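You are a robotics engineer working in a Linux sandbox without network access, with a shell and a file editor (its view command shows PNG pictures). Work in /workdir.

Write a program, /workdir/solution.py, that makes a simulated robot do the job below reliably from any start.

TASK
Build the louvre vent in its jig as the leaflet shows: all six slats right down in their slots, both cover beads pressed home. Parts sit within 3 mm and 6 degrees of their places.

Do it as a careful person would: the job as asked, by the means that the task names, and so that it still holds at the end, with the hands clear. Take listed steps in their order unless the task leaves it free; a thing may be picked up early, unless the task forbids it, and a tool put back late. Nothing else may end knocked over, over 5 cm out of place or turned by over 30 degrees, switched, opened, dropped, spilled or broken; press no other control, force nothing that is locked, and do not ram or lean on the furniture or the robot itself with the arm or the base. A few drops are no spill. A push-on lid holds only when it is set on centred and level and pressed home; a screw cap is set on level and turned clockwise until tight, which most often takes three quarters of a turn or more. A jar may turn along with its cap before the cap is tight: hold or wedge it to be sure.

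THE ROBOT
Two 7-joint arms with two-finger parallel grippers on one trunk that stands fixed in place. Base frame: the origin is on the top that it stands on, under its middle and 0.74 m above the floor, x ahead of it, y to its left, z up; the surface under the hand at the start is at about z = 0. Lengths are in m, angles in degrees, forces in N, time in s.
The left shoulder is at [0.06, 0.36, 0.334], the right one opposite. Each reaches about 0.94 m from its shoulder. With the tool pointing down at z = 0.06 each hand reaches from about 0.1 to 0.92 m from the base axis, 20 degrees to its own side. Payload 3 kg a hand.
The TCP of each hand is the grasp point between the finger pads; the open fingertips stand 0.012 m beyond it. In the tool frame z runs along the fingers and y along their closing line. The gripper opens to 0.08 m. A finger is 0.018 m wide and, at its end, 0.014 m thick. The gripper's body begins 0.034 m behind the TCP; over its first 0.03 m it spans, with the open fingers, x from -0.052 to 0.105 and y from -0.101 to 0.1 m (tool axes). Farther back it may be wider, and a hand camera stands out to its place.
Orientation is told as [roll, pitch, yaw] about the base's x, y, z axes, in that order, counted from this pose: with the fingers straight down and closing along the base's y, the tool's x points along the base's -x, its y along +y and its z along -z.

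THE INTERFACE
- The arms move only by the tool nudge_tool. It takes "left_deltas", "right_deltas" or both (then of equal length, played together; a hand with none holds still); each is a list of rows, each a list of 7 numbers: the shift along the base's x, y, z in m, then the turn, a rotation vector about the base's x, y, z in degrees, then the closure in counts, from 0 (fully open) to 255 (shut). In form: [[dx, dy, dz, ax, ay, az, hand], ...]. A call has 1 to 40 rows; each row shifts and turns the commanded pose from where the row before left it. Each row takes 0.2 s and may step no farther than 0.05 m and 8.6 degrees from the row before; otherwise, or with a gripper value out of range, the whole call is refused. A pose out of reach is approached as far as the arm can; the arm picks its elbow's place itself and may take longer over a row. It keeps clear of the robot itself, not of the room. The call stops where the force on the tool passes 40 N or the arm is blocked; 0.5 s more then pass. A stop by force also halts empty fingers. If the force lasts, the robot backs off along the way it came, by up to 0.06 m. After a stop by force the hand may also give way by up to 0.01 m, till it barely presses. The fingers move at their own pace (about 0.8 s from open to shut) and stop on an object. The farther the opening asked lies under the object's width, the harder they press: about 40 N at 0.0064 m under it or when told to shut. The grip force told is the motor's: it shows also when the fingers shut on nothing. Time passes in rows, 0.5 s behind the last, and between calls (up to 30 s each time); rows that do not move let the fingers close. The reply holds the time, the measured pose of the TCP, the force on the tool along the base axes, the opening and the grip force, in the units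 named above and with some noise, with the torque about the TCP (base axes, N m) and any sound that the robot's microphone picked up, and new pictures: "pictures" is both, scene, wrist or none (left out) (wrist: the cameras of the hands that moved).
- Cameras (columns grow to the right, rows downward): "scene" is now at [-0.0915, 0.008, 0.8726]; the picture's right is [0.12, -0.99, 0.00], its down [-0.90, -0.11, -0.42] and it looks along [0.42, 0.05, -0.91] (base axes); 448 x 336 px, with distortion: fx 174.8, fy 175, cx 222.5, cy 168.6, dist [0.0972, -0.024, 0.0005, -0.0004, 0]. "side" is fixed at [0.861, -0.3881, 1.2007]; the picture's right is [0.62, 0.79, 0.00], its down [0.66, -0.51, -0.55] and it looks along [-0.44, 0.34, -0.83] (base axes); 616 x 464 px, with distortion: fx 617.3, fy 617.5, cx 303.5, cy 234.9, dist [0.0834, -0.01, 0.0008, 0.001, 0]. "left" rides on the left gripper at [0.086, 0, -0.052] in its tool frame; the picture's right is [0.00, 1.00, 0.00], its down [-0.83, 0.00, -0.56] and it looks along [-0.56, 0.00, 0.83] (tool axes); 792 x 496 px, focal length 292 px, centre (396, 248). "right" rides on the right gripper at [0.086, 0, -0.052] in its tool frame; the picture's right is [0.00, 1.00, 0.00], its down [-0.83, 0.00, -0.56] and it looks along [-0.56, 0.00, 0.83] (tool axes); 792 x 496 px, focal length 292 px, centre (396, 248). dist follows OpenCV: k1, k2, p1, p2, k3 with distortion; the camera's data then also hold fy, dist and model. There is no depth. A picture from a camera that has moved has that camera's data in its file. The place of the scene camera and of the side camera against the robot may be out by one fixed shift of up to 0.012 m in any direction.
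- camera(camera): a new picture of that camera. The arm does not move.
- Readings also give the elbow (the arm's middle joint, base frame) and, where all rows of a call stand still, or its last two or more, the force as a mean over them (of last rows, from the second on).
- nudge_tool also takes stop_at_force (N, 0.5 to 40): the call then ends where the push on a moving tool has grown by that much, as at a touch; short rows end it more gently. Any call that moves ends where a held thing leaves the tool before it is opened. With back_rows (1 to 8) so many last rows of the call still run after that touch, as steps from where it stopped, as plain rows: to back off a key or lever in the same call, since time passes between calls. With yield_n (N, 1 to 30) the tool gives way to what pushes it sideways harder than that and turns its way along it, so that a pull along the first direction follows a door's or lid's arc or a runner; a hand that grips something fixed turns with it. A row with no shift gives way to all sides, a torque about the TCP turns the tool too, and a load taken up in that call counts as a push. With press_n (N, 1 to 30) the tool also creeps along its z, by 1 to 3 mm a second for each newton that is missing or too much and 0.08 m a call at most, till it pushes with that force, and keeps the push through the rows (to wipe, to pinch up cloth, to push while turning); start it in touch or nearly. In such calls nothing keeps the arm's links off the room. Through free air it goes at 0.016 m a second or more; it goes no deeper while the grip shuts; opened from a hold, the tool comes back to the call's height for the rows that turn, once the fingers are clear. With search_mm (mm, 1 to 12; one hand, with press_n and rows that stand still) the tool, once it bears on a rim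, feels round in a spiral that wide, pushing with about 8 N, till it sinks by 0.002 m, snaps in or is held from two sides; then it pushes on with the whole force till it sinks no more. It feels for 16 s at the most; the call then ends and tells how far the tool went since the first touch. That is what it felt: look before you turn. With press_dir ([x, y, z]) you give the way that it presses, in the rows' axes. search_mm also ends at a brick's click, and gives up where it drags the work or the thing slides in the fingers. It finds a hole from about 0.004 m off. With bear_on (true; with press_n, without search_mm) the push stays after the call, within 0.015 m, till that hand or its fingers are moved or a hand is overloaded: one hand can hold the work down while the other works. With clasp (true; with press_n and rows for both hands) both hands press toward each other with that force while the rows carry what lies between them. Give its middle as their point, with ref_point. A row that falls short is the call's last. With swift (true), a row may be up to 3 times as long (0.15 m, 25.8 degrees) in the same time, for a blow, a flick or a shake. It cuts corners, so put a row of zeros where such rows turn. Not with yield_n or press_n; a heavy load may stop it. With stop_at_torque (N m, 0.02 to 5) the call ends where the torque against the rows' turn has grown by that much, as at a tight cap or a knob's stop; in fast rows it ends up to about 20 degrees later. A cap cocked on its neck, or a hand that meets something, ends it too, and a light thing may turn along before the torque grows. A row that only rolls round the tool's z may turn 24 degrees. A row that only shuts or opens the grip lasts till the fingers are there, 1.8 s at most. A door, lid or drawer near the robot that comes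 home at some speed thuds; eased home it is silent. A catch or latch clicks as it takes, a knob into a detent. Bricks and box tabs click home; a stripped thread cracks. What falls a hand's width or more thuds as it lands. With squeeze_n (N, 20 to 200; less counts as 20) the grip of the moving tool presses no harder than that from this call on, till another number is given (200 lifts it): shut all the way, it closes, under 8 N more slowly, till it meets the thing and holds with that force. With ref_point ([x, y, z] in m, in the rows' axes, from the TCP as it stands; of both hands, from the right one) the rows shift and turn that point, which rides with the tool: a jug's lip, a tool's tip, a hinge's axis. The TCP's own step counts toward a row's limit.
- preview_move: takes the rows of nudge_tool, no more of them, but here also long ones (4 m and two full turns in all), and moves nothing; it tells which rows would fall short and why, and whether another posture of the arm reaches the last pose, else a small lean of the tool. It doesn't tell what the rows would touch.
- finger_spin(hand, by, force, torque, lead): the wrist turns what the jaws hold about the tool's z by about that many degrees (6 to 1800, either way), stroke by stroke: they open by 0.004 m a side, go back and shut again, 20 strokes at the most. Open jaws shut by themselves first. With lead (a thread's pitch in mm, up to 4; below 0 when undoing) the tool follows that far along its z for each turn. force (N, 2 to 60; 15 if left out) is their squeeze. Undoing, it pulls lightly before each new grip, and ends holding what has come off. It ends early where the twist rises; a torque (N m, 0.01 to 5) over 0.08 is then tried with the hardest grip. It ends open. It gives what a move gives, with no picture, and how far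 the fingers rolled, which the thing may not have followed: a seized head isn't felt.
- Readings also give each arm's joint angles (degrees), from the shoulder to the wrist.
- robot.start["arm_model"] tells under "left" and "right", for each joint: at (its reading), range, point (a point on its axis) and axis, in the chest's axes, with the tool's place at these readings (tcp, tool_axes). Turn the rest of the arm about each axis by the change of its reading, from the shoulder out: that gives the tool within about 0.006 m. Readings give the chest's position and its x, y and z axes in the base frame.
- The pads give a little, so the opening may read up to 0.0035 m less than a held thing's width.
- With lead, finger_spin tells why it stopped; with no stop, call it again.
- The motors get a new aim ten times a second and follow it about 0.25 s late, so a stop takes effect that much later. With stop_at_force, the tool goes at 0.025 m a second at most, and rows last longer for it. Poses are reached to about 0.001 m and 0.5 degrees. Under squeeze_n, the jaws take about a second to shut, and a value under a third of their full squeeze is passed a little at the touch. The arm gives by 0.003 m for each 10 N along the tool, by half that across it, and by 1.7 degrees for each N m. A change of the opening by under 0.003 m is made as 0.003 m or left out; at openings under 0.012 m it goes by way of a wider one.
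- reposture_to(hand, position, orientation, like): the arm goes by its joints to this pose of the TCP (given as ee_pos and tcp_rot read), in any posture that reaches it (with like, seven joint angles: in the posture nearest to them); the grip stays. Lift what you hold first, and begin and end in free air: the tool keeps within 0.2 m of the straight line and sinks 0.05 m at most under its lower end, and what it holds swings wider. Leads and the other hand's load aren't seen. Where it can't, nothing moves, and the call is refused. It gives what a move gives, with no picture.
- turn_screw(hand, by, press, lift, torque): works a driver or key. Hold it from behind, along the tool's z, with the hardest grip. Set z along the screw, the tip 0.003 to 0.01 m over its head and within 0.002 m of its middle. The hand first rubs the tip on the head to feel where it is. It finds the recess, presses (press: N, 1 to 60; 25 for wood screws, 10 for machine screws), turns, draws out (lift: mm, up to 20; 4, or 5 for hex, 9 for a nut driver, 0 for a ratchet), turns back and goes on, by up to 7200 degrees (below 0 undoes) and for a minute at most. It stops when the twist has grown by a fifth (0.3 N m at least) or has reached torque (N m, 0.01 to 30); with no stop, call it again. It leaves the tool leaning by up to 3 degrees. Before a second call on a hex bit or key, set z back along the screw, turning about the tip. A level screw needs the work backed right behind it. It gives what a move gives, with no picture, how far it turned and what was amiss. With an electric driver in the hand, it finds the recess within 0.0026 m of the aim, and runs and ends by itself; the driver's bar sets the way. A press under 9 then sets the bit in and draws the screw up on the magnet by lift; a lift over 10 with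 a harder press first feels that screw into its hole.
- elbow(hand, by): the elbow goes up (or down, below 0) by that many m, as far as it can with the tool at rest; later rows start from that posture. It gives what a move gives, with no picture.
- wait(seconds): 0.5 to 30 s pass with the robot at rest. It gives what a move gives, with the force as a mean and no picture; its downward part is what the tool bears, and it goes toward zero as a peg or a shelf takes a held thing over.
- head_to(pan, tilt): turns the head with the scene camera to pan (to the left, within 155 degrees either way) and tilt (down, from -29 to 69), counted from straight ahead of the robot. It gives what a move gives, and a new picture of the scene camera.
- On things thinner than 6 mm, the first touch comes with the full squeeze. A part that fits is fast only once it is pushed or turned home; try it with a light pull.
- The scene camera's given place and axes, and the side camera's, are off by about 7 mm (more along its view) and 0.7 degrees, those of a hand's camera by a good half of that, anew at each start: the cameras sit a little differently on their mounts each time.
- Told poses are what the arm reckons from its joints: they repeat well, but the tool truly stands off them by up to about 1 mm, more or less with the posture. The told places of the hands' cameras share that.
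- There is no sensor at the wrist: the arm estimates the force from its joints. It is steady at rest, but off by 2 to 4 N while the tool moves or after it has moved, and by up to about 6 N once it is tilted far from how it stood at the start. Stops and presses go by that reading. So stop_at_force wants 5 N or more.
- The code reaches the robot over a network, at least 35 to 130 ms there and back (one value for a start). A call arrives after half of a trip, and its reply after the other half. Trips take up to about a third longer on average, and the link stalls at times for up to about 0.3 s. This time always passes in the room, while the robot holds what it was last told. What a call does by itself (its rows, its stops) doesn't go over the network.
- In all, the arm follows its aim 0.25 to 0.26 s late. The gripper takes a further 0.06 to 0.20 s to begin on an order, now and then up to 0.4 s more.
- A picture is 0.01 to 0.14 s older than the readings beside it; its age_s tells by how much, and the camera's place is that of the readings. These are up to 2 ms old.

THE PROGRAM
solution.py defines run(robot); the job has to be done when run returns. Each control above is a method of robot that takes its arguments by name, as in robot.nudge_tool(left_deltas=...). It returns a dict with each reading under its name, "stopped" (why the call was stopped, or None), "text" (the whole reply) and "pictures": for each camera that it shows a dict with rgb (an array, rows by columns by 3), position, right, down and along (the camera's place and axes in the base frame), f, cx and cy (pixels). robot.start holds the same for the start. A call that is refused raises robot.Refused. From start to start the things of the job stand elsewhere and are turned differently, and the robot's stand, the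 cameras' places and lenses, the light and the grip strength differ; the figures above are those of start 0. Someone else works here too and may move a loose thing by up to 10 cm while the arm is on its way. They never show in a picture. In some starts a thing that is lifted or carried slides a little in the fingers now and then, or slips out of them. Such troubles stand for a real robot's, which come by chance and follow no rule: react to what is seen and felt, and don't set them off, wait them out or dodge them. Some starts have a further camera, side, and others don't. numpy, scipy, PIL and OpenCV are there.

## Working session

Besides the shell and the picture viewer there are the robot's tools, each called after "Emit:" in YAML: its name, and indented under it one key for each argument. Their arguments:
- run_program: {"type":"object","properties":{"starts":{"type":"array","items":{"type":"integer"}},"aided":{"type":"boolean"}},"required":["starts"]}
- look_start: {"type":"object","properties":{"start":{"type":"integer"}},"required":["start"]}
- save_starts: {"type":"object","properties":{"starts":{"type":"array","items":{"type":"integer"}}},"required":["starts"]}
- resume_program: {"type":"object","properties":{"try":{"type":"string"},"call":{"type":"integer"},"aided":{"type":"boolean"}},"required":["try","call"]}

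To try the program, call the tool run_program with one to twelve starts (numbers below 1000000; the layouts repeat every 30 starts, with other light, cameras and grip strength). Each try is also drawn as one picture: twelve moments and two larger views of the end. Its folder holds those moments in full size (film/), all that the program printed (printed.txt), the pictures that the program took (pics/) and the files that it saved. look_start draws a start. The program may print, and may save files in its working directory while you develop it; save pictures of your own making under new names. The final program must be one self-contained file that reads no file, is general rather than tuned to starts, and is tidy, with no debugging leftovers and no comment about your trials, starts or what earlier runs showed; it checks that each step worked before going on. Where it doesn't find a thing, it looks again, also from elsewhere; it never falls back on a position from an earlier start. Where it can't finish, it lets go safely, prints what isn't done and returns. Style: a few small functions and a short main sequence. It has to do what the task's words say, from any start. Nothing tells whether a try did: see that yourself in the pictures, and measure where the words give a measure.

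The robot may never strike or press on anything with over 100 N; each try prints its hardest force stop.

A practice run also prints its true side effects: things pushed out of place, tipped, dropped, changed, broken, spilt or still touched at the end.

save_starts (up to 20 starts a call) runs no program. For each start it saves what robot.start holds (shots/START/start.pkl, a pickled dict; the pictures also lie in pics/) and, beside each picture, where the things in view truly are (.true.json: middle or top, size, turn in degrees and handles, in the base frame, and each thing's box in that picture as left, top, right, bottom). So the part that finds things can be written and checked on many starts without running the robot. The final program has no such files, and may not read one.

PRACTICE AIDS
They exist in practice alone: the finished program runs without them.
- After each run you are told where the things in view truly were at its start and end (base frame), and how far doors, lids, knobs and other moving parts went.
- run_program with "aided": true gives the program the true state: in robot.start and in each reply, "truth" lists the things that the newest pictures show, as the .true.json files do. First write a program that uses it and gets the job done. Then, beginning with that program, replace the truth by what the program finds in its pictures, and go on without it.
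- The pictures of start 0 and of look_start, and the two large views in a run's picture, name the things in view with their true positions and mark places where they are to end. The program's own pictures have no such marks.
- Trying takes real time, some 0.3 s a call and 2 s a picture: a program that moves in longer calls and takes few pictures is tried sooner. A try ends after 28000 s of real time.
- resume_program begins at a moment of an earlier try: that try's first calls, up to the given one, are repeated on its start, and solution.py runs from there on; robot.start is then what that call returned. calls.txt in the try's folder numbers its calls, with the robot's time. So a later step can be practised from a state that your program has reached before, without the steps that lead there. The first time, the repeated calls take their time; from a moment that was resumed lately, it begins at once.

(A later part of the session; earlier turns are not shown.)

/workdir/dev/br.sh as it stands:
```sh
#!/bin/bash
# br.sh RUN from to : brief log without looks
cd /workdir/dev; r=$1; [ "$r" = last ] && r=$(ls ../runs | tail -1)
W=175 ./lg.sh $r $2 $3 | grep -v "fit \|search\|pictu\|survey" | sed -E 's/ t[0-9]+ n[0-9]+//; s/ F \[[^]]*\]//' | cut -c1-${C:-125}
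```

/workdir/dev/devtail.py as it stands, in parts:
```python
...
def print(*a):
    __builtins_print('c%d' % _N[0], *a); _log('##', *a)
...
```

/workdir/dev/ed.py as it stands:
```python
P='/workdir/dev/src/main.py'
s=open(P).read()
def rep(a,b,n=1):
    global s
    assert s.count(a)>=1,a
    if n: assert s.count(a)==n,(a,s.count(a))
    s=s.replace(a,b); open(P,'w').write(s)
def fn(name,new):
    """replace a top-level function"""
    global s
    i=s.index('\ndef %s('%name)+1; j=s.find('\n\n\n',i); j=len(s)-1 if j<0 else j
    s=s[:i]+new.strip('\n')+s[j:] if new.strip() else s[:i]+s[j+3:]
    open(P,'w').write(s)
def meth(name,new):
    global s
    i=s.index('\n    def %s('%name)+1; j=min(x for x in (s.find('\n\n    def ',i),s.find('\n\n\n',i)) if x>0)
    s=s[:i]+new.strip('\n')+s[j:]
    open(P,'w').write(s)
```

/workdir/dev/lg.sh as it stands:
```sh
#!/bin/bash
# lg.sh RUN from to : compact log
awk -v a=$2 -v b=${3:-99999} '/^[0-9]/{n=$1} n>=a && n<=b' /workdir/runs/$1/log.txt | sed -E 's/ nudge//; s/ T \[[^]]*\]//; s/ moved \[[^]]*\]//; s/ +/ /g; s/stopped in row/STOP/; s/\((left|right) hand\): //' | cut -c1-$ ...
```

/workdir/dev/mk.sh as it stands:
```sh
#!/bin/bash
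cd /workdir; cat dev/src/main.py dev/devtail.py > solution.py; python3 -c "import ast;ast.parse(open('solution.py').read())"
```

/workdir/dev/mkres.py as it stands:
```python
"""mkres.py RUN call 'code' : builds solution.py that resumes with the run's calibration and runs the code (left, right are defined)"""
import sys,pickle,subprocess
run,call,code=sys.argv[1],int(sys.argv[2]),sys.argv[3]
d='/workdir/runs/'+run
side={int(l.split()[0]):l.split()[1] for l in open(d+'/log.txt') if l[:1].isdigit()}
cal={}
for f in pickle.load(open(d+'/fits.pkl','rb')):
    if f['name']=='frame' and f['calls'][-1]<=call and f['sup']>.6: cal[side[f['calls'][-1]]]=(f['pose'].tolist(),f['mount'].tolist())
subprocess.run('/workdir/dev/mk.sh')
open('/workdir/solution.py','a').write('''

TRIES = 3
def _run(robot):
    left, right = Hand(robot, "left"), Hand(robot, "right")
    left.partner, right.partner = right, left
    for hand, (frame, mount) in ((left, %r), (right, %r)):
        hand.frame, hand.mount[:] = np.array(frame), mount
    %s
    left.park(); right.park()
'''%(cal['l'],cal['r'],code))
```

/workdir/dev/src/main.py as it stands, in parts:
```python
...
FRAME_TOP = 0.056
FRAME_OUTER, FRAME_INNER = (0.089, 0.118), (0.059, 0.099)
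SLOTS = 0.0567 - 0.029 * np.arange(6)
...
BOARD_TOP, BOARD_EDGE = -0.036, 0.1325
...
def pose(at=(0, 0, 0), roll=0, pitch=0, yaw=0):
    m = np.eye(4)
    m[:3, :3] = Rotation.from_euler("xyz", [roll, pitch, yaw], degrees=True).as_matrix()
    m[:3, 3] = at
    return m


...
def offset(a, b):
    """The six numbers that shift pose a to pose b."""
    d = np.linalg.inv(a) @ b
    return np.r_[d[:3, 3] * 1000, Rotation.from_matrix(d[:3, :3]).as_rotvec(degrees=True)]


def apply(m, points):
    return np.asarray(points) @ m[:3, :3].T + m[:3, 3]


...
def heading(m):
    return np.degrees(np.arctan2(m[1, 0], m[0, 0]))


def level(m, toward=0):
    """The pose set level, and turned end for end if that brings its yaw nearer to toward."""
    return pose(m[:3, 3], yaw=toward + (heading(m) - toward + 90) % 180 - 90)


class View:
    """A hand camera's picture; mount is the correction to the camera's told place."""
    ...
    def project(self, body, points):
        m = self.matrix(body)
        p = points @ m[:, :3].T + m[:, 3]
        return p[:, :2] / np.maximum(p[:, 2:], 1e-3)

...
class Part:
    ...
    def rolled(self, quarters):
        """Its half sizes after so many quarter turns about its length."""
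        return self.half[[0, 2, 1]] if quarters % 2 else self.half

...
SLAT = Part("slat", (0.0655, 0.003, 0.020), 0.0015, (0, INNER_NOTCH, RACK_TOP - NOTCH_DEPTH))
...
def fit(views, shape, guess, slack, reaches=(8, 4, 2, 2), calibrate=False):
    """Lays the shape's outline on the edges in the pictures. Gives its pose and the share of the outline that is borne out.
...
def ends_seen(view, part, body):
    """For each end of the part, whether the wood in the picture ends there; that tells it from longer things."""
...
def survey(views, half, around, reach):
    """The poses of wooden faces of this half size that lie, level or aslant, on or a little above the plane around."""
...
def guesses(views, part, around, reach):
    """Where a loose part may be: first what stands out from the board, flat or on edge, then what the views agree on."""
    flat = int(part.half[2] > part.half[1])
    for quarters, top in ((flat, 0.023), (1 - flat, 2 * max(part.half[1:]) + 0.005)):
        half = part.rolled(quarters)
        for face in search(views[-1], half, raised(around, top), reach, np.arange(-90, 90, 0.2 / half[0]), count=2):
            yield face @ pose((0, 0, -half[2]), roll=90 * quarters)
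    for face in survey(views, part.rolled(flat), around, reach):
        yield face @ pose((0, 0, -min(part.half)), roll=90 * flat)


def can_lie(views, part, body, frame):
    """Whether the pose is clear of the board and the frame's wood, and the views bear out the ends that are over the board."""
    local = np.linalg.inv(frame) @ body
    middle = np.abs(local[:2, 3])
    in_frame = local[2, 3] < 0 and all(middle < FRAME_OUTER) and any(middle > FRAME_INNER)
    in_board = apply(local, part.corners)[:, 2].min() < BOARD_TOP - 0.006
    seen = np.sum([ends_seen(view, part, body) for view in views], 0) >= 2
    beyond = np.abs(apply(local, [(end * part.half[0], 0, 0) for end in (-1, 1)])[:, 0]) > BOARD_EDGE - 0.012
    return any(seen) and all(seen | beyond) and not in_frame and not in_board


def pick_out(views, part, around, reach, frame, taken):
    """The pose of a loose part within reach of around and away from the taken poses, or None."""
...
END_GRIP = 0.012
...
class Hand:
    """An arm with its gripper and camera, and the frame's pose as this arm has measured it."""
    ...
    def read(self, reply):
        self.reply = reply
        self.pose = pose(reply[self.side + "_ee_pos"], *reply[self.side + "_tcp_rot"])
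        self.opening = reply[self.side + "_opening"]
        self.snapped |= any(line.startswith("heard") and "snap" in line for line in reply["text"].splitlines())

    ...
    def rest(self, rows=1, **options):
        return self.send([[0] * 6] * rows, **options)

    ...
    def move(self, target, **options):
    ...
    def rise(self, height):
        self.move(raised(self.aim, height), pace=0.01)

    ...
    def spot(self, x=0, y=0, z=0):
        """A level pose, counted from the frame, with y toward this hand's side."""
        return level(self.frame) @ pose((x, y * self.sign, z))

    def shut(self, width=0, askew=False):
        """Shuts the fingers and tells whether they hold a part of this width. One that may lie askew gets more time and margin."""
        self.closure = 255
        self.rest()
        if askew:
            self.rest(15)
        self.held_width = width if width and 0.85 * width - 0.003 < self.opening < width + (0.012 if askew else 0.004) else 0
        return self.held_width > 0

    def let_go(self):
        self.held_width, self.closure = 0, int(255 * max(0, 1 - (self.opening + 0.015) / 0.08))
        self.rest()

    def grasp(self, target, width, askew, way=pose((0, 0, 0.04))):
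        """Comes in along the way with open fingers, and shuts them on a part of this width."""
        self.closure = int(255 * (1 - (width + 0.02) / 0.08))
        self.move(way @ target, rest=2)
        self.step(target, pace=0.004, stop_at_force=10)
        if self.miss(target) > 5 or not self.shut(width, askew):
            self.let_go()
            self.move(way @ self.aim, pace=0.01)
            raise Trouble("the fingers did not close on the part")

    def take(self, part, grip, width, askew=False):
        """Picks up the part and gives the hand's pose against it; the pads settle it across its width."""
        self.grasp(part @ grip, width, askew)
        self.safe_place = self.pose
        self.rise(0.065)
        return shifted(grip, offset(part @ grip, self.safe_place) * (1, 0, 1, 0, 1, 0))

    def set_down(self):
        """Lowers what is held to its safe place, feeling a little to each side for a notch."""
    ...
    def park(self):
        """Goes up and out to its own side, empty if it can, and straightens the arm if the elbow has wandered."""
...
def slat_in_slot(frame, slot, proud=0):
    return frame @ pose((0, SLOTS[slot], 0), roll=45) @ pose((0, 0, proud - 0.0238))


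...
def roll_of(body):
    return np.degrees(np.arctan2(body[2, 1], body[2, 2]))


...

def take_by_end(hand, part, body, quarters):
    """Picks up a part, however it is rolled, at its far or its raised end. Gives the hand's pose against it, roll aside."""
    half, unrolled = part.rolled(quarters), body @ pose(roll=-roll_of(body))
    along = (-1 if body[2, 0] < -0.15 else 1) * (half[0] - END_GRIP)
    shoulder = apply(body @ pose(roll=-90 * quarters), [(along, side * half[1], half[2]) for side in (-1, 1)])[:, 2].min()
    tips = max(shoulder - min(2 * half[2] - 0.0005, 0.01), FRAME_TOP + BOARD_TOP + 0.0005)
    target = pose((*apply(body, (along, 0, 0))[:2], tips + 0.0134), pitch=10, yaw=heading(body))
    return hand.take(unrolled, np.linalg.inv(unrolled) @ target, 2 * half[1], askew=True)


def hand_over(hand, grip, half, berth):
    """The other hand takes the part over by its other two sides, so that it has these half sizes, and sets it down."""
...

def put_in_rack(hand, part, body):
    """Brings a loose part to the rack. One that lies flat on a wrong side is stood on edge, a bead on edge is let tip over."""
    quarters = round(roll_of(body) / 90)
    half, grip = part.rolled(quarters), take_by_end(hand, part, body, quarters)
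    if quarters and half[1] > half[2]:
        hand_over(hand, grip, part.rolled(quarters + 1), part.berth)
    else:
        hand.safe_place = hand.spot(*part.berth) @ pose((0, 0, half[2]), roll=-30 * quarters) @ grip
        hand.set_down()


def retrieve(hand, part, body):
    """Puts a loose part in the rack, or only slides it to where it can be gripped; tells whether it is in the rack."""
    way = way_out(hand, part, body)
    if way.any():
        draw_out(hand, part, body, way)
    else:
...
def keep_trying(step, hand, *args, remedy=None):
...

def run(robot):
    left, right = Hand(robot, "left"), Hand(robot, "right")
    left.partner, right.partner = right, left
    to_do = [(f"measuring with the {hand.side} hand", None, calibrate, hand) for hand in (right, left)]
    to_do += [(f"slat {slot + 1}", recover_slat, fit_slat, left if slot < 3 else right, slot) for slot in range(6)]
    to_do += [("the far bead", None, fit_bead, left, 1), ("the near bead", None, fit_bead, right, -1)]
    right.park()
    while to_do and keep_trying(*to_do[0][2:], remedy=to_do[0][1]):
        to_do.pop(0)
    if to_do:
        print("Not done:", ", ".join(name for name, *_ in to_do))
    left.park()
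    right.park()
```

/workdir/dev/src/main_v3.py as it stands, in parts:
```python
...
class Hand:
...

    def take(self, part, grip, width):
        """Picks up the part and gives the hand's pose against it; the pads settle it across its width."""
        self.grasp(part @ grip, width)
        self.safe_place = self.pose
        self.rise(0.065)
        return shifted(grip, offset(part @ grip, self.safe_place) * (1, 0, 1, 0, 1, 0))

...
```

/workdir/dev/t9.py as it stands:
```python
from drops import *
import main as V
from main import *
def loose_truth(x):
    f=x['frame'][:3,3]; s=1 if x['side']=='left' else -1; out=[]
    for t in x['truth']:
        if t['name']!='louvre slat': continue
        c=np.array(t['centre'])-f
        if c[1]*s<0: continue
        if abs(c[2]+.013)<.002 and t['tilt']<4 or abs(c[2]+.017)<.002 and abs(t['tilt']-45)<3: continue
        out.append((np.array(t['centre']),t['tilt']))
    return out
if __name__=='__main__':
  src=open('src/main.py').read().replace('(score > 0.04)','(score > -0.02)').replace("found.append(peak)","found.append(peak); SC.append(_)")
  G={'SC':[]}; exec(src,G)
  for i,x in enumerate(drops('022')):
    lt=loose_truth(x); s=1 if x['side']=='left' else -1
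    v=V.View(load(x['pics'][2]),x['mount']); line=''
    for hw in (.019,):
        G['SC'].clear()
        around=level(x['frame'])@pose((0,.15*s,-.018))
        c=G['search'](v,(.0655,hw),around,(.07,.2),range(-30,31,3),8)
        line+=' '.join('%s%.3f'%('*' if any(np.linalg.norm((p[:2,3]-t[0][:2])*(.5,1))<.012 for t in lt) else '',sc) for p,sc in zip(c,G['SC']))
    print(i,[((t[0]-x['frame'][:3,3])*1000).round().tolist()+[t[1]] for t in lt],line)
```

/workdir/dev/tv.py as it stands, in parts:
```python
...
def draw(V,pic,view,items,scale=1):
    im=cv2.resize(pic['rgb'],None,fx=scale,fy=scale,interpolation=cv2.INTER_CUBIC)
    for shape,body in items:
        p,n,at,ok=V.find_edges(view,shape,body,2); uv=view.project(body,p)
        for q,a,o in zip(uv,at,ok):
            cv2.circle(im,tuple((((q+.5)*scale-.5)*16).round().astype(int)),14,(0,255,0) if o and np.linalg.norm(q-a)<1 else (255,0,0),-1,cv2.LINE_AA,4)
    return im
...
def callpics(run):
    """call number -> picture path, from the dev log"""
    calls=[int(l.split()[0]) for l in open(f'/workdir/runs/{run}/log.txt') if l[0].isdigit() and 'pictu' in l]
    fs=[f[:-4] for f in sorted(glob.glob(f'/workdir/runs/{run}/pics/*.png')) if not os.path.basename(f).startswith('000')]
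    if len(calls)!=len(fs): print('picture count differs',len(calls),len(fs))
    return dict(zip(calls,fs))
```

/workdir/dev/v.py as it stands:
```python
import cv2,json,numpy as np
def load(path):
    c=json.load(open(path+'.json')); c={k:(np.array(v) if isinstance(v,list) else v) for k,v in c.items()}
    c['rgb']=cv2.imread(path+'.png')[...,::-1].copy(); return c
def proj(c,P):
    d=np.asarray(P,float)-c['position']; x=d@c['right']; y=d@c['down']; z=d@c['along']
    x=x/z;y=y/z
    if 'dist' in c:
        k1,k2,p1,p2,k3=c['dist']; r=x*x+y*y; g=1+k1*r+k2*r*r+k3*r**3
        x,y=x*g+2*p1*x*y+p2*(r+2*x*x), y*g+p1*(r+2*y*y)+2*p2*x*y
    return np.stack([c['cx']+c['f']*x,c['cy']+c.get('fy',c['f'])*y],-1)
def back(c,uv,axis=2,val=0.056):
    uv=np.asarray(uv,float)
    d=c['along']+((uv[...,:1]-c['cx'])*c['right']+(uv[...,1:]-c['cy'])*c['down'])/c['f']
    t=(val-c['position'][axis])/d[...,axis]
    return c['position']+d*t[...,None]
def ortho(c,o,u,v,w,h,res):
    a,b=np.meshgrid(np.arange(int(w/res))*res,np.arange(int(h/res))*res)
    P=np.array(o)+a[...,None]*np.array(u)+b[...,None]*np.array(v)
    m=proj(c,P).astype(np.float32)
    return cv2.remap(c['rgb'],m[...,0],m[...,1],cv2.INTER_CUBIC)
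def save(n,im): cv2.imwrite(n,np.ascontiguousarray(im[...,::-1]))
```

View /workdir/dev/t.png

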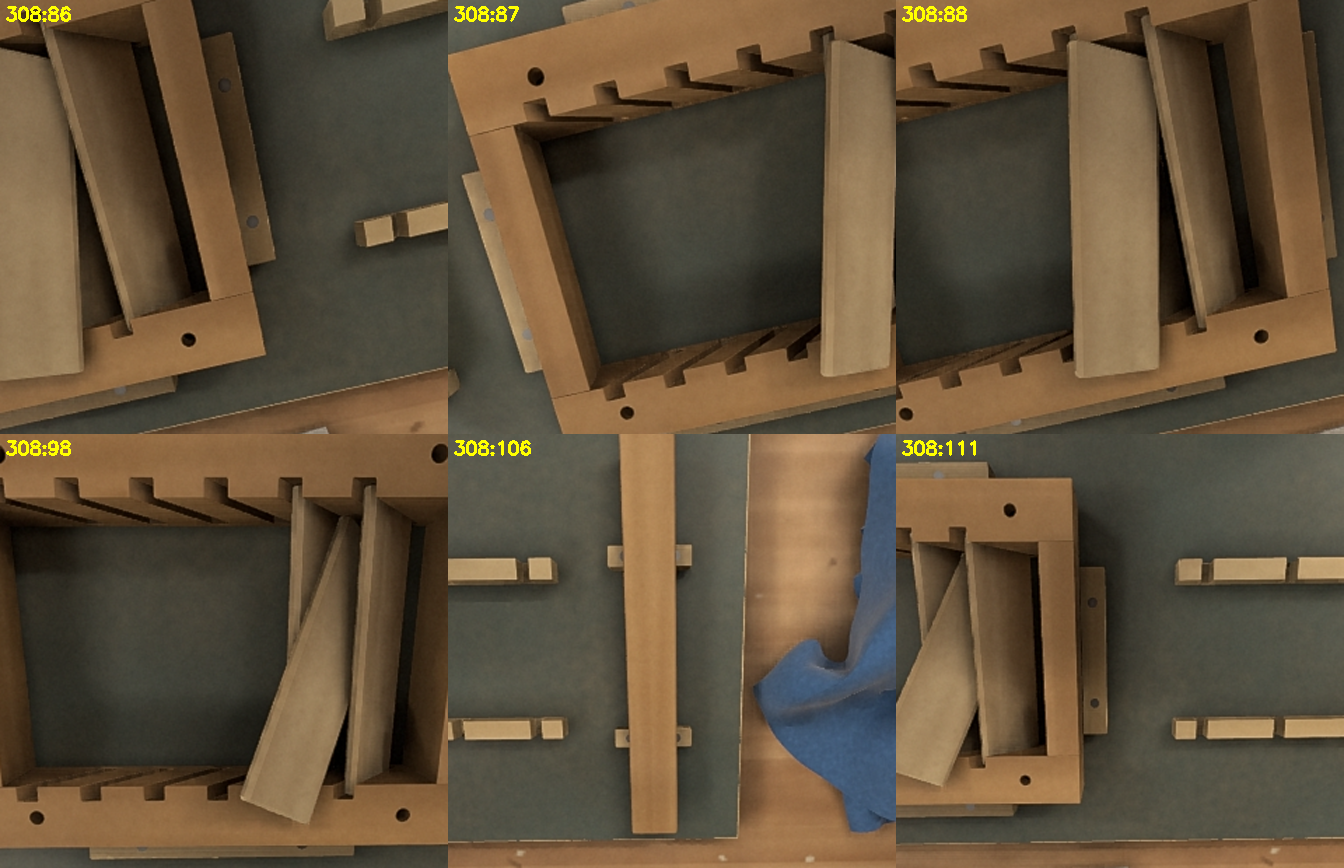

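```bash
cd /workdir/dev; cat tv.py; cat t14.py | head -50; cat drops.py | head -40
```

```text
import sys,glob,os,json,time; sys.path.insert(0,'/workdir/dev/src'); sys.path.insert(0,'/workdir/dev')
import numpy as np,cv2
np.set_printoptions(suppress=True,linewidth=200,precision=2)
from v import load,save
def draw(V,pic,view,items,scale=1):
    im=cv2.resize(pic['rgb'],None,fx=scale,fy=scale,interpolation=cv2.INTER_CUBIC)
    for shape,body in items:
        p,n,at,ok=V.find_edges(view,shape,body,2); uv=view.project(body,p)
        for q,a,o in zip(uv,at,ok):
            cv2.circle(im,tuple((((q+.5)*scale-.5)*16).round().astype(int)),14,(0,255,0) if o and np.linalg.norm(q-a)<1 else (255,0,0),-1,cv2.LINE_AA,4)
    return im
FXY={2:None}
def layout(d):
    t=json.load(open(f'/workdir/shots/{d%30}/pics/000_scene.true.json')); t=t if isinstance(t,list) else t['things']
    b=[x['centre'] for x in t if x['name']=='cover bead']; return b[0][0],round((b[0][1]+b[1][1])/2,3)
def pics(run,side): return [f[:-4] for f in sorted(glob.glob(f'/workdir/runs/{run}/pics/*_{side}.png'))]
def callpics(run):
    """call number -> picture path, from the dev log"""
    calls=[int(l.split()[0]) for l in open(f'/workdir/runs/{run}/log.txt') if l[0].isdigit() and 'pictu' in l]
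    fs=[f[:-4] for f in sorted(glob.glob(f'/workdir/runs/{run}/pics/*.png')) if not os.path.basename(f).startswith('000')]
    if len(calls)!=len(fs): print('picture count differs',len(calls),len(fs))
    return dict(zip(calls,fs))
from tv import *
import pickle,re,main as V
from main import *
def beadsets(pat):
    for d in sorted(glob.glob('/workdir/runs/'+pat)):
        run=os.path.basename(d); cp=callpics(run); F=pickle.load(open(d+'/fits.pkl','rb')); seen=set(); last=None
        for f in F:
            if f['name']=='frame': fr=f['pose']
            if f['name']=='bead' and len(f['calls'])==3 and tuple(f['calls']) not in seen:
                seen.add(tuple(f['calls'])); g=f['guess']
                if last is not None and np.linalg.norm(last[:2,3]-g[:2,3])<.003: continue
                last=g
                yield run,f['calls'],[V.View(load(cp[c]),f['mount']) for c in f['calls']],g,fr
if __name__=='__main__':
  for i,(run,calls,vs,g,fr) in enumerate(beadsets(sys.argv[1])):
    if len(sys.argv)>2 and i%2!=int(sys.argv[2]): continue
    t0=time.time(); around=pose((*g[:2,3],.02),yaw=heading(g))
    taken=V.apply(fr,[(s*.074,0,-.0055) for s in(-1,1)])
    b=V.pick_out(vs,BEAD,around,taken)
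    if b is None: print(run[-3:],calls[0],'None',offset(level(fr),g).round(),'%.0fs'%(time.time()-t0)); continue
    if b[2,2]<0: b=b@pose(roll=180)
    print(run[-3:],calls[0],offset(level(fr),b)[:3].round(),V.Rotation.from_matrix(b[:3,:3]).as_euler('xyz',degrees=True).round(),'sup %.2f'%V.fit(vs,BEAD,b,[1]*6)[1],'dowel %.2f %.2f'%(V.dowel_contrast(vs,b),V.dowel_contrast(vs,b@pose(roll=180))),'%.0fs'%(time.time()-t0),flush=True)
from tv import *
import pickle
def drops(prefix):
    for d in sorted(glob.glob('/workdir/runs/%s_*'%prefix)):
        if not os.path.exists(d+'/drops.pkl'): continue
        run=os.path.basename(d); cp=callpics(run)
        for x in pickle.load(open(d+'/drops.pkl','rb')):
            x['run']=run; x['pics']=[cp[c] for c in x['calls']]; yield x
if __name__=='__main__':
    ims=[]
    for i,x in enumerate(drops(sys.argv[1])):
        im=load(x['pics'][2])['rgb'][40:320,196:596].copy(); cv2.putText(im,'%d %s'%(i,x['run'][-3:]),(3,16),0,0.55,(255,255,0),2); ims.append(im)
    while len(ims)%4: ims.append(ims[0]*0)
    save('t.png',np.vstack([np.hstack(ims[i:i+4]) for i in range(0,len(ims),4)]))
```

```bash
cd /workdir/dev; cat > t16.py <<'E'
from tv import *
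import pickle,main as V
from main import *
run='046_start308'; cp=callpics(run); F=pickle.load(open('/workdir/runs/%s/fits.pkl'%run,'rb'))
fr=[f for f in F if f['name']=='frame' and f['sup']>.6][-1]; mount=fr['mount']; frame=fr['pose']
eul=lambda b:V.Rotation.from_matrix(b[:3,:3]).as_euler('xyz',degrees=True).round()
ims=[]
for calls in ([109,110,111],[112,113,114],[121,122,123]):
    vs=[V.View(load(cp[c]),mount) for c in calls]
    res=[]
    for roll in (35,50,65):
      for pitch in (-18,-10):
        for yaw in (9,16):
            b,s=fit(vs,SLAT,pose((.318,.065,.051),roll,pitch,yaw),[6,7,7,8,4,4]); res.append((s,b))
    res.sort(key=lambda r:-r[0]); s,b=res[0]
    print(calls,[round(r[0],2) for r in res],(b[:3,3]*1000).round(),eul(b),[ends_seen(v,SLAT,b) for v in vs])
    if calls[0]<115:
      for c,v in zip(calls,vs):
        u=v.project(b,np.zeros((1,3)))[0].astype(int); im=draw(V,load(cp[c]),v,[(SLAT,b)],2); ims.append(im[max(0,2*u[1]-200):][:400,max(0,2*u[0]-200):][:,:400])
    sp=pose((*frame[:2,3],0.02))@pose((0,{109:.14,112:-.04,121:.04}[calls[0]],0))@pose((.08*(calls[0]==121),0,0))
    for g in survey(vs,SLAT.rolled(1),sp,(0.1,0.13)): print('   ',(g[:3,3]*1000).round(),eul(g))
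save('t.png',np.vstack([np.hstack(ims[:3]),np.hstack(ims[3:])]))
E
python3 t16.py
```

```text
[109, 110, 111] [np.float64(0.33), np.float64(0.25), np.float64(0.24), np.float64(0.22), np.float64(0.21), np.float64(0.17), np.float64(0.16), np.float64(0.15), np.float64(0.14), np.float64(0.12), np.float64(0.1), np.float64(0.09)] [319.  62.  43.] [30. -8.  2.] [[np.False_, np.False_], [np.False_, np.False_], [np.False_, np.False_]]
    [234.  35.  56.] [ 15.  -9. -87.]
    [322.  69.  60.] [-15.   0. -32.]
    [280.  32.  60.] [ 15. -18.  84.]
[112, 113, 114] [np.float64(0.2), np.float64(0.16), np.float64(0.13), np.float64(0.11), np.float64(0.11), np.float64(0.11), np.float64(0.09), np.float64(0.09), np.float64(0.09), np.float64(0.09), np.float64(0.08), np.float64(0.08)] [318.  65.  54.] [ 39. -10.   7.] [[np.False_, np.False_], [np.True_, np.False_], [np.True_, np.False_]]
    [238.   3.  64.] [ 15.   0. -90.]
    [391.  -3.  48.] [45.  9. 87.]
    [282. -11.  60.] [  0.   0. -90.]
    [340.  57.  56.] [-30. -18. -23.]
    [342. -31.  64.] [-30.   0. -90.]
    [ 329. -145.   68.] [15.  9. 84.]
[121, 122, 123] [np.float64(0.25), np.float64(0.22), np.float64(0.22), np.float64(0.22), np.float64(0.21), np.float64(0.21), np.float64(0.14), np.float64(0.12), np.float64(0.11), np.float64(0.09), np.float64(0.09), np.float64(0.06)] [319.  65.  51.] [ 35. -20.   4.] [[np.False_, np.False_], [np.False_, np.False_], [np.False_, np.False_]]
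    [386. -27.  52.] [ 60. -18. -90.]
    [333. -56.  32.] [15. -9.  5.]
    [486.   1.  60.] [15. 18. 84.]
    [384.  71.  40.] [ 30.   9. -90.]
    [432. 122.  52.] [-15.   0.   2.]
    [320.  66.  52.] [-15. -18. -26.]
```

View /workdir/dev/t.png

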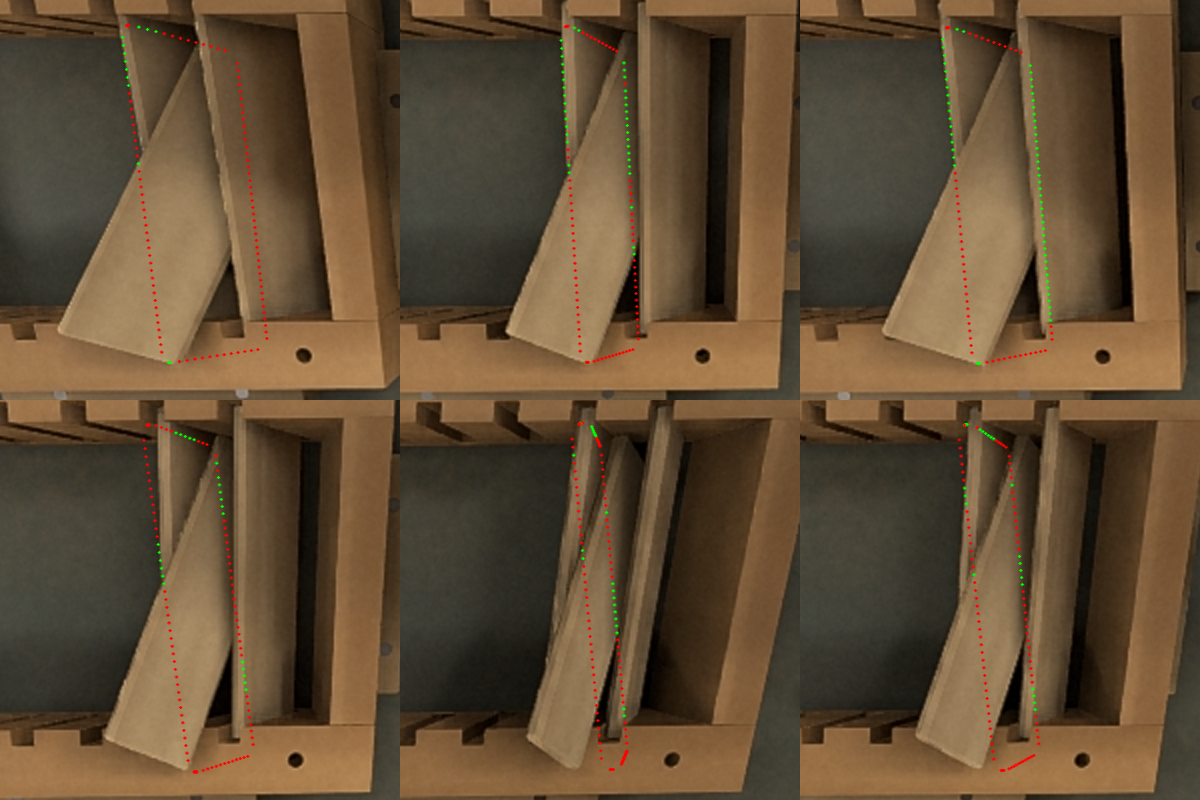

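```bash
cd /workdir/dev; sed -i 's/for yaw in (9,16)/for yaw in (-16,-23)/; s/for pitch in (-18,-10)/for pitch in (-24,-16)/; s/round(r\[0\],2)/float(round(r[0],2))/; s/\[ends_seen(v,SLAT,b) for v in vs\]/np.array([ends_seen(v,SLAT,b) for v in vs]).astype(int).tolist()/' t16.py; python3 t16.py | grep -v "^   "
```

```text
[109, 110, 111] [0.65, 0.63, 0.63, 0.63, 0.63, 0.63, 0.63, 0.63, 0.63, 0.63, 0.63, 0.62] [318.  65.  52.] [ 59. -18. -23.] [[0, 1], [0, 1], [0, 1]]
[112, 113, 114] [0.57, 0.57, 0.56, 0.56, 0.56, 0.56, 0.41, 0.41, 0.31, 0.28, 0.2, 0.19] [318.  66.  53.] [ 61. -17. -23.] [[0, 1], [0, 1], [0, 1]]
[121, 122, 123] [0.66, 0.66, 0.65, 0.65, 0.65, 0.65, 0.65, 0.65, 0.65, 0.44, 0.43, 0.27] [318.  66.  52.] [ 61. -18. -23.] [[0, 1], [0, 1], [0, 1]]
```

View /workdir/dev/t.png

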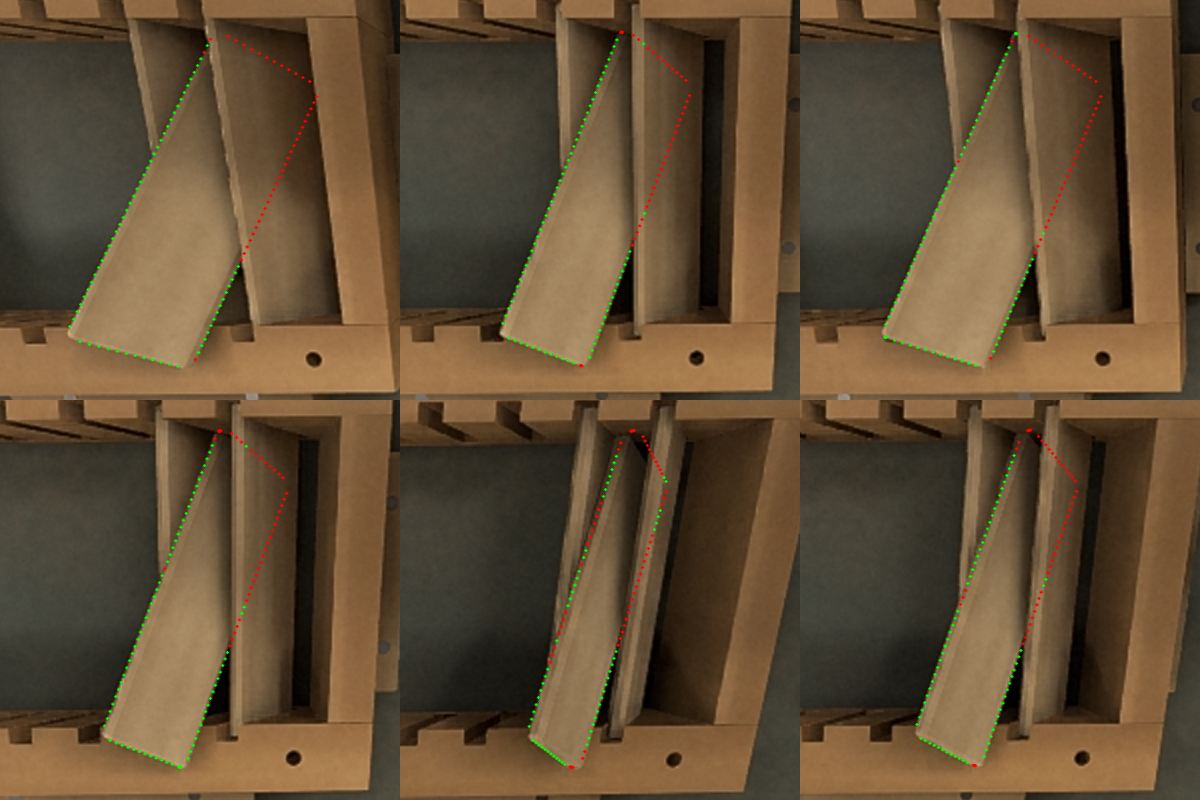

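```bash
cd /workdir/dev; W=200 ./lg.sh 046_start307 40 52 | grep -v "search\|fit frame" | sed -E 's/ t[0-9]+ n([0-9]+)/ n\1/; s/ F \[[^]]*\]//; s/\[ ?-?[0-9]+( -?[0-9]+){6}\]//' | cut -c1-150; echo; grep "fit slat \[43\]\|fit frame \[43\]" ../runs/046_start307/log.txt | cut -c1-200; echo; W=200 ./lg.sh 046_start305 27 42 | grep -v "search\|fit frame" | sed -E 's/ t[0-9]+ n([0-9]+)/ n\1/; s/ F \[[^]]*\]//; s/\[ ?-?[0-9]+( -?[0-9]+){6}\]//' | cut -c1-150; ./br.sh 046_start313 160 176 | sed -E 's/\[ ?-?[0-9]+( -?[0-9]+){6}\]//'
```

```text
40 l n4 g172 [309.7 365.5 106.5] [-0.1, 17.1, -0.1] op26.0  
41 l n11 g172 stop_ [309.7 365.4 66.1] [-0.1, 17.2, -0.1] op26.0  
42 l n1 g255 [309.7 365.4 66.2] [-0.1, 17.2, -0.1] op5.0  
43 l n7 g255 [309.3 364.9 131.2] [-0.1, 17.2, -0.1] op4.7  
44 l n9 g255 pictu [324.5 119.9 110.2] [32.5, 17.0, 10.5] op4.7  
 fit slat [44] sup 0.83 at [323.3 131.8 90.1] [30.9 2.3 1.3] 
45 l n1 g255 [310.3 119.7 98.7] [32.3, 14.5, 9.3] op4.7  
46 l n17 g255 stop_ [310.5 127.3 90.2] [32.4, 14.5, 9.3] op4.7  STOP 15 TOUCH
47 l n1 g255 [308.8 123. 95.4] [31.9, 14.6, 8.6] op4.7  
48 l n12 g255 stop_ [309.7 127.4 91. ] [31.9, 14.6, 8.8] op4.7  STOP 10 TOUCH
49 l n1 g255 [310.4 123.8 95. ] [32.2, 15.2, 8.9] op4.7  
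50 l n11 g255 stop_ [311. 127.8 90.9] [32.6, 14.8, 9.0] op4.7  STOP 8 TOUCH
51 l n3 g255 [310.8 119.5 98.8] [32.0, 14.6, 9.0] op4.7  
## fit_slat: the slat does not enter its slot
52 l n3 g255 [310.1 119.6 125.5] [32.0, 14.7, 9.0] op4.7  


27 l n1 g255 [310.4 215.3 65. ] [-0.1, 16.9, 0.0] op4.9  
28 l n7 g255 [310.7 215.6 130.5] [-0.1, 16.9, 0.0] op4.9  
29 l n7 g255 pictu [323.8 48.4 109.7] [32.8, 16.9, 10.4] op4.9  
 fit slat [29] sup 1.00 at [322.8 60.7 90.9] [31.1 2.5 1.4] 
30 l n1 g255 [310.6 47.7 97.4] [32.2, 14.7, 8.6] op4.9  
31 l n17 g255 stop_ [310.3 59. 86.1] [32.4, 14.6, 8.9] op4.9  
32 l n1 g191 [310.2 59.3 86.1] [32.4, 14.6, 8.9] op19.9  
33 l n2 g191 [310.2 59.3 86.1] [32.4, 14.6, 8.9] op19.9  
34 l n1 g255 [310.2 59.3 86. ] [32.3, 14.6, 8.9] op0.0  
35 l n4 g255 [310.8 59.7 116.1] [32.3, 14.6, 8.9] op0.0  
36 l n6 g255 pictu [372. 78. 156.2] [0.2, 21.2, 0.1] op0.0  
 SLOT 0 proud 12.0 sups 0.05 0.01 0.69 0.69 0.57 0.01 0.02 0.01 0.06 
37 l n1 g255 [371.9 77.9 156.1] [0.2, 21.2, 0.1] op0.0  
38 l n3 g255 [309.9 65.3 105.9] [-0.1, 10.2, 0.1] op0.0  
39 l n2 g255 [310.1 66. 86.1] [-0.1, 9.7, 0.1] op0.0  
40 l n16 g255 stop_ [310.3 82.1 69. ] [-0.1, 9.7, 0.1] op0.0  
41 l n4 g255 [310. 82.6 99. ] [-0.1, 9.7, 0.1] op0.0  
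42 l n5 g255 pictu [372.3 76.8 156.3] [-0.1, 21.1, -0.1] op0.0  
 SLOT 0 proud -0.1 sups 0.68 0.68 0.02 0.00 0.00 0.00 0.00 0.00 0.04 
 LOOSE bead (array([ -16., -414., -23.]), array([39., 0., -3.]))
164 r g95 [ 448. -498.8 74.1] [0.0, 10.0, -2.6] op50.2  
165 r g95 stop_ [ 448.7 -498.6 33.9] [0.0, 10.0, -2.6] op50.2  
166 r g255 [ 448.7 -498.5 34. ] [0.0, 10.0, -2.6] op29.8  
167 r g255 [ 448.7 -498.6 34. ] [0.0, 9.9, -2.6] op29.8  
168 r g255 [ 448.3 -498.2 99.3] [0.0, 9.9, -2.6] op29.8  
169 r g255 [ 480.5 -304.3 107. ] [-0.1, 9.6, -0.2] op0.0  STOP 5 the held thing left the tool; the command
## fit_bead: the part has slipped
170 r g255 [ 480.3 -304.4 127.1] [0.0, 9.6, -0.2] op0.0  
171 r g255 [ 479.7 -304.3 270.6] [0.0, 9.5, -0.2] op0.0  
172 r g255 [ 419.9 -440.8 339.9] [-0.1, 16.7, -0.3] op0.0  
```

```bash
cd /workdir/dev; ls ../runs/*/drops.pkl | wc -l; ls ../runs/*/drops.pkl | head -30 | awk -F/ '{print $3}' | tr '\n' ' '; cat t13.py | head -30; cat exp6.py exp7.py | head -70
```

```text
12
022_start140 022_start141 022_start142 022_start143 022_start144 022_start145 022_start146 022_start147 022_start148 022_start149 022_start150 022_start151 from t9 import *
import sys
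def test(vs,around,tag,lt=()):
    out=[]
    for sc,p in V.survey(vs,V.LYING_SLAT.half,around,(.1,.13)):
        q,sup=V.fit(vs,V.LYING_SLAT,p@pose((0,0,-.003)),[6,6,6,8,4,3])
        ok=any(np.linalg.norm(q[:3,3]-t[0])<.007 for t in lt)
        out.append('%s%.2f/%.2f %s %s'%('*' if ok else '',sc,sup,''.join('+' if V.both_ends_seen(v,V.LYING_SLAT,q) else '-' for v in vs),offset(around,q).round().astype(int)))
    print(tag,' | '.join(out),flush=True)
if __name__=='__main__':
  for i,x in enumerate(drops('022')):
    if i%2!=int(sys.argv[1]): continue
    s=1 if x['side']=='left' else -1
    test([V.View(load(p),x['mount']) for p in x['pics']],level(x['frame'])@pose((0,.15*s,-.036)),i,loose_truth(x))


def _run(robot):
    left, right = Hand(robot, "left"), Hand(robot, "right")
    other, frames = {left: right, right: left}, {}
    right.park()
    for hand in (right, left):
        other[hand].park()
        frames[hand] = keep_trying(calibrate, hand)
    data = []
    for hand, slots in ((left, (0, 1, 2)), (right, (3, 4, 5))):
        other[hand].park(); frame = frames[hand]
        j = _R.choice([0, 0, 1, 2])
        for slot in slots[:j]: keep_trying(insert_slat, hand, frame, slot)
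        _DROP[hand.side] = 0.065 + _R.uniform(0.0, 0.13 + 0.05 * j)
        try: insert_slat(hand, frame, slots[j])
        except Trouble: hand.withdraw()
        _DROP[hand.side] = None
        around = level(frame) @ pose((0, 0.15 * hand.sign, -0.01))
        views = [hand.look(around @ pose((0, a, 0)), 0.25) for a in (0.09, -0.09, 0)]
        data.append(dict(side=hand.side, calls=[v.call for v in views], mount=hand.mount.copy(), frame=frame.copy(), truth=_T[0]))
        _pickle.dump(data, open('drops.pkl', 'wb'))


def _run(robot):
    left, right = Hand(robot, "left"), Hand(robot, "right")
    left.partner, right.partner = right, left
    right.park()
    for hand in (right, left): keep_trying(calibrate, hand)
    global find_slat
    keep = find_slat
    for hand in (left, right):
        find_slat = lambda hand: None
        attempt(recover_slat, hand)
        _log('FOUND', keep(hand))
    left.park(); right.park()
```

```bash
cd /workdir/dev; python3 - <<'E'
from ed import *
rep('''    for face in survey(views, part.rolled(flat), around, reach):
        yield face @ pose((0, 0, -min(part.half)), roll=90 * flat)
''','''    tilts = [pose(), pose(roll=25), pose(roll=-25), pose(pitch=12), pose(pitch=-12)]
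    for tilt, face in itertools.product(tilts, survey(views, part.rolled(flat), around, reach)):
        yield face @ tilt @ pose((0, 0, -min(part.half)), roll=90 * flat)
''')
fn('can_lie','''
def can_lie(views, part, body, frame):
    """Whether the pose is clear of the board and the frame's wood, and the views bear out the ends that should show."""
    local = np.linalg.inv(frame) @ body
    middle, ends = np.abs(local[:2, 3]), apply(local, [(end * part.half[0], 0, 0) for end in (-1, 1)])
    in_frame = local[2, 3] < 0 and all(middle < FRAME_OUTER) and any(middle > FRAME_INNER)
    in_board = apply(local, part.corners)[:, 2].min() < BOARD_TOP - 0.006
    seen = np.sum([ends_seen(view, part, body) for view in views], 0) >= 2
    beyond_board = np.abs(ends[:, 0]) > BOARD_EDGE - 0.012
    among_slats = np.all(np.abs(ends[:, :2]) < np.add(FRAME_INNER, 0.003), axis=1) & (ends[:, 2] < -0.005) & (ends[::-1, 2] > 0)
    return any(seen) and all(seen | beyond_board | among_slats) and not in_frame and not in_board
''')
E
cat > t17.py <<'E'
from tv import *
import pickle,main as V
from main import *
eul=lambda b:V.Rotation.from_matrix(b[:3,:3]).as_euler('xyz',degrees=True).round()
def sets(run):
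    """the view triples of the slat searches in a run, with the place looked at"""
    cp=callpics(run); F=pickle.load(open('/workdir/runs/%s/fits.pkl'%run,'rb')); seen=set()
    for f in F:
        if f['name']=='frame' and f['sup']>.6: frame=f['pose']
        if f['name']=='slat' and len(f['calls'])==3 and tuple(f['calls']) not in seen:
            seen.add(tuple(f['calls'])); vs=[View(load(cp[c]),f['mount']) for c in f['calls']]
            yield f['calls'],vs,frame
if __name__=='__main__':
  for i,(calls,vs,frame) in enumerate(sets(sys.argv[1])):
    if not int(sys.argv[2])<=calls[0]<=int(sys.argv[3]): continue
    t0=time.time(); c=vs[-1].told[:3,3]; around=pose((c[0],c[1],.02),yaw=heading(frame)); homes=[slat_in_slot(frame,k) for k in range(6)]
    b=pick_out(vs,SLAT,around,(.1,.13),level(frame),homes)
    print(calls[0],offset(level(frame),around)[:2].round(),None if b is None else ((b[:3,3]*1000).round(),eul(b),round(fit(vs,SLAT,b,[1]*6)[1],2)),'%.0fs'%(time.time()-t0),flush=True)
E
(python3 t17.py 046_start308 100 132 > /tmp/a.txt &  python3 t17.py 046_start308 133 164 > /tmp/b.txt; wait); cat /tmp/a.txt /tmp/b.txt
```

```text
106 [ -0. 299.] None 23s
109 [ -1. 139.] (array([318.,  65.,  52.]), array([ 61., -18., -23.]), np.float64(0.65)) 23s
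112 [ -1. -41.] None 25s
115 [ 80. 270.] None 23s
118 [-80. 270.] None 22s
121 [80. 39.] None 26s
124 [-81.  39.] None 21s
127 [ -0. 440.] None 21s
138 [ -0. 299.] None 23s
141 [ -0. 140.] (array([318.,  65.,  52.]), array([ 61., -18., -23.]), np.float64(0.62)) 23s
144 [ -0. -40.] None 26s
147 [ 80. 269.] None 22s
150 [-80. 270.] None 23s
153 [79. 40.] None 26s
156 [-81.  40.] None 20s
159 [ -0. 439.] None 21s
```

```bash
cd /workdir/dev; cat > t18.py <<'E'
from tv import *
import pickle,main as V
from main import *
for d in sorted(glob.glob('/workdir/runs/046_*'))[::2]:
    run=os.path.basename(d); cp=callpics(run); F=pickle.load(open(d+'/fits.pkl','rb'))
    L=open(d+'/log.txt').read().split('\n'); out=[]
    for slot,others in ((2,(0,1,2)),(5,(3,4,5))):
        i=[k for k,l in enumerate(L) if l.startswith('   SLOT %d'%slot) and 'None' not in l]
        if not i: continue
        k=i[-1]
        while not L[k][:1].isdigit(): k-=1
        c=int(L[k].split()[0]); f=[f for f in F if f['name']=='frame' and f['calls']==[c]][0]; view=View(load(cp[c]),f['mount'])
        for s in others:
            gs=[slat_in_slot(f['pose'],s,p) for p in np.arange(0,.036,.004)]
            r=[fit([view],SLAT,g,[.1,.1,3,.1,2,.1],(4,2,2)) for g in gs]; b,sup=max(r,key=lambda f:f[1]); off=offset(gs[0],b)
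            out.append('%d: %.2f p%.1f'%(s,sup,off[2]+65.5*abs(np.radians(off[4]))))
    print(run[-3:],' | '.join(out),flush=True)
E
python3 t18.py
```

```text
303 0: 0.70 p-0.5 | 1: 0.72 p-0.3 | 2: 0.72 p-0.2 | 3: 0.68 p-0.2 | 4: 0.72 p-0.1 | 5: 0.72 p0.1
305 0: 0.68 p-0.5 | 1: 0.72 p-0.3 | 2: 0.72 p-0.2 | 3: 0.71 p-0.5 | 4: 0.72 p-0.4 | 5: 0.72 p-0.2
307 0: 0.71 p-0.4 | 1: 0.72 p-0.2 | 2: 0.74 p0.1 | 3: 0.72 p-0.5 | 4: 0.71 p-0.2 | 5: 0.73 p0.0
309 0: 0.69 p-0.6 | 1: 0.68 p-0.4 | 2: 0.68 p-0.2 | 3: 0.72 p-0.3 | 4: 0.72 p0.1 | 5: 0.59 p0.2
311 0: 0.72 p-0.7 | 1: 0.69 p-0.2 | 2: 0.73 p-0.3 | 3: 0.71 p-0.5 | 4: 0.72 p-0.3 | 5: 0.72 p-0.2
313 0: 0.72 p-0.7 | 1: 0.72 p-0.3 | 2: 0.72 p-0.3 | 3: 0.73 p-0.5 | 4: 0.72 p-0.5 | 5: 0.72 p-0.2
```

```bash
cd /workdir/dev; python3 - <<'E'
from ed import *
meth('shut','''
    def shut(self, width=0, askew=False):
        """Shuts the fingers and tells whether they hold a part of this width. One that lies askew may settle any way up."""
        self.closure = 255
        self.rest()
        if askew:
            self.rest(15)
        least, most = (0.003, width + 0.012) if askew else (0.85 * width - 0.003, width + 0.004)
        self.held_width = min(width, self.opening) if least < self.opening < most else 0
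        return self.held_width > 0
''')
rep("def grasp(self, target, width, askew, way","def grasp(self, target, width, askew=False, way")
rep("def take(self, part, grip, width, askew=False)","def take(self, part, grip, width)")
rep("self.grasp(part @ grip, width, askew)","self.grasp(part @ grip, width)")
fn('take_by_end','''
def grip_end(hand, part, body, quarters):
    """Grips a part, however it is rolled, at its far or its raised end. Gives the hand's pose against it, roll aside."""
    half = part.rolled(quarters)
    along = (-1 if body[2, 0] < -0.15 else 1) * (half[0] - END_GRIP)
    shoulder = apply(body @ pose(roll=-90 * quarters), [(along, side * half[1], half[2]) for side in (-1, 1)])[:, 2].min()
    tips = max(shoulder - min(2 * half[2] - 0.0005, 0.01), FRAME_TOP + BOARD_TOP + 0.0005)
    hand.grasp(pose((*apply(body, (along, 0, 0))[:2], tips + 0.0134), pitch=10, yaw=heading(body)), 2 * half[1], askew=True)
    return np.linalg.inv(body @ pose(roll=-roll_of(body))) @ hand.pose


def lift_out(hand, free_end):
    """Lifts what is held, at first along the slots if its free end is down among the slats."""
    x, y, z = apply(np.linalg.inv(hand.frame), free_end)
    if abs(x) < FRAME_OUTER[0] and SLOTS[4] < y - 0.015 < FRAME_INNER[1] and z < 0:
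        hand.move(pose(hand.frame[:3, :3] @ (0, -0.03, 0.03)) @ hand.aim, pace=0.005)
    hand.rise(0.065)
''')
fn('put_in_rack','''
def put_in_rack(hand, part, body):
    """Brings a loose part to the rack. One that lies flat on a wrong side is stood on edge, a bead on edge is let tip over."""
    quarters = round(roll_of(body) / 90)
    grip = grip_end(hand, part, body, quarters)
    if hand.opening < part.rolled(quarters)[1]:  # the squeeze has turned it on edge
        quarters += int(np.sign(roll_of(body) - 90 * quarters))
    half = part.rolled(quarters)
    on_edge = half[1] < half[2]
    hand.safe_place = hand.spot(*part.berth) @ pose((0, 0, half[2]), roll=-30 * quarters * on_edge) @ grip
    lift_out(hand, apply(body, (-np.sign(grip[0, 3]) * half[0], 0, 0)))
    if quarters and not on_edge:
        hand_over(hand, grip, part.rolled(quarters + 1), part.berth)
    else:
        hand.set_down()
''')
fn('run','''
def run(robot):
    left, right = Hand(robot, "left"), Hand(robot, "right")
    left.partner, right.partner = right, left
    slats = [(f"slat {slot + 1}", recover_slat, fit_slat, left if slot < 3 else right, slot) for slot in range(len(SLOTS))]
    to_do = [(f"measuring with the {hand.side} hand", None, calibrate, hand) for hand in (right, left)]
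    to_do += slats + [(f"a last check of {name}", *step) for name, *step in slats[-2::-1]]
    to_do += [("the far bead", None, fit_bead, left, 1), ("the near bead", None, fit_bead, right, -1)]
    right.park()
    while to_do and keep_trying(*to_do[0][2:], remedy=to_do[0][1]):
        to_do.pop(0)
    if to_do:
        print("Not done:", ", ".join(name for name, *_ in to_do))
    left.park()
    right.park()
''')
E
python3 mkres.py 046_start308 74 "left.park(); attempt(recover_slat, left); _log('RESULT', [keep_trying(fit_slat, left, k, remedy=recover_slat) for k in (2,1,0)])"
```

```text
(no output)
```

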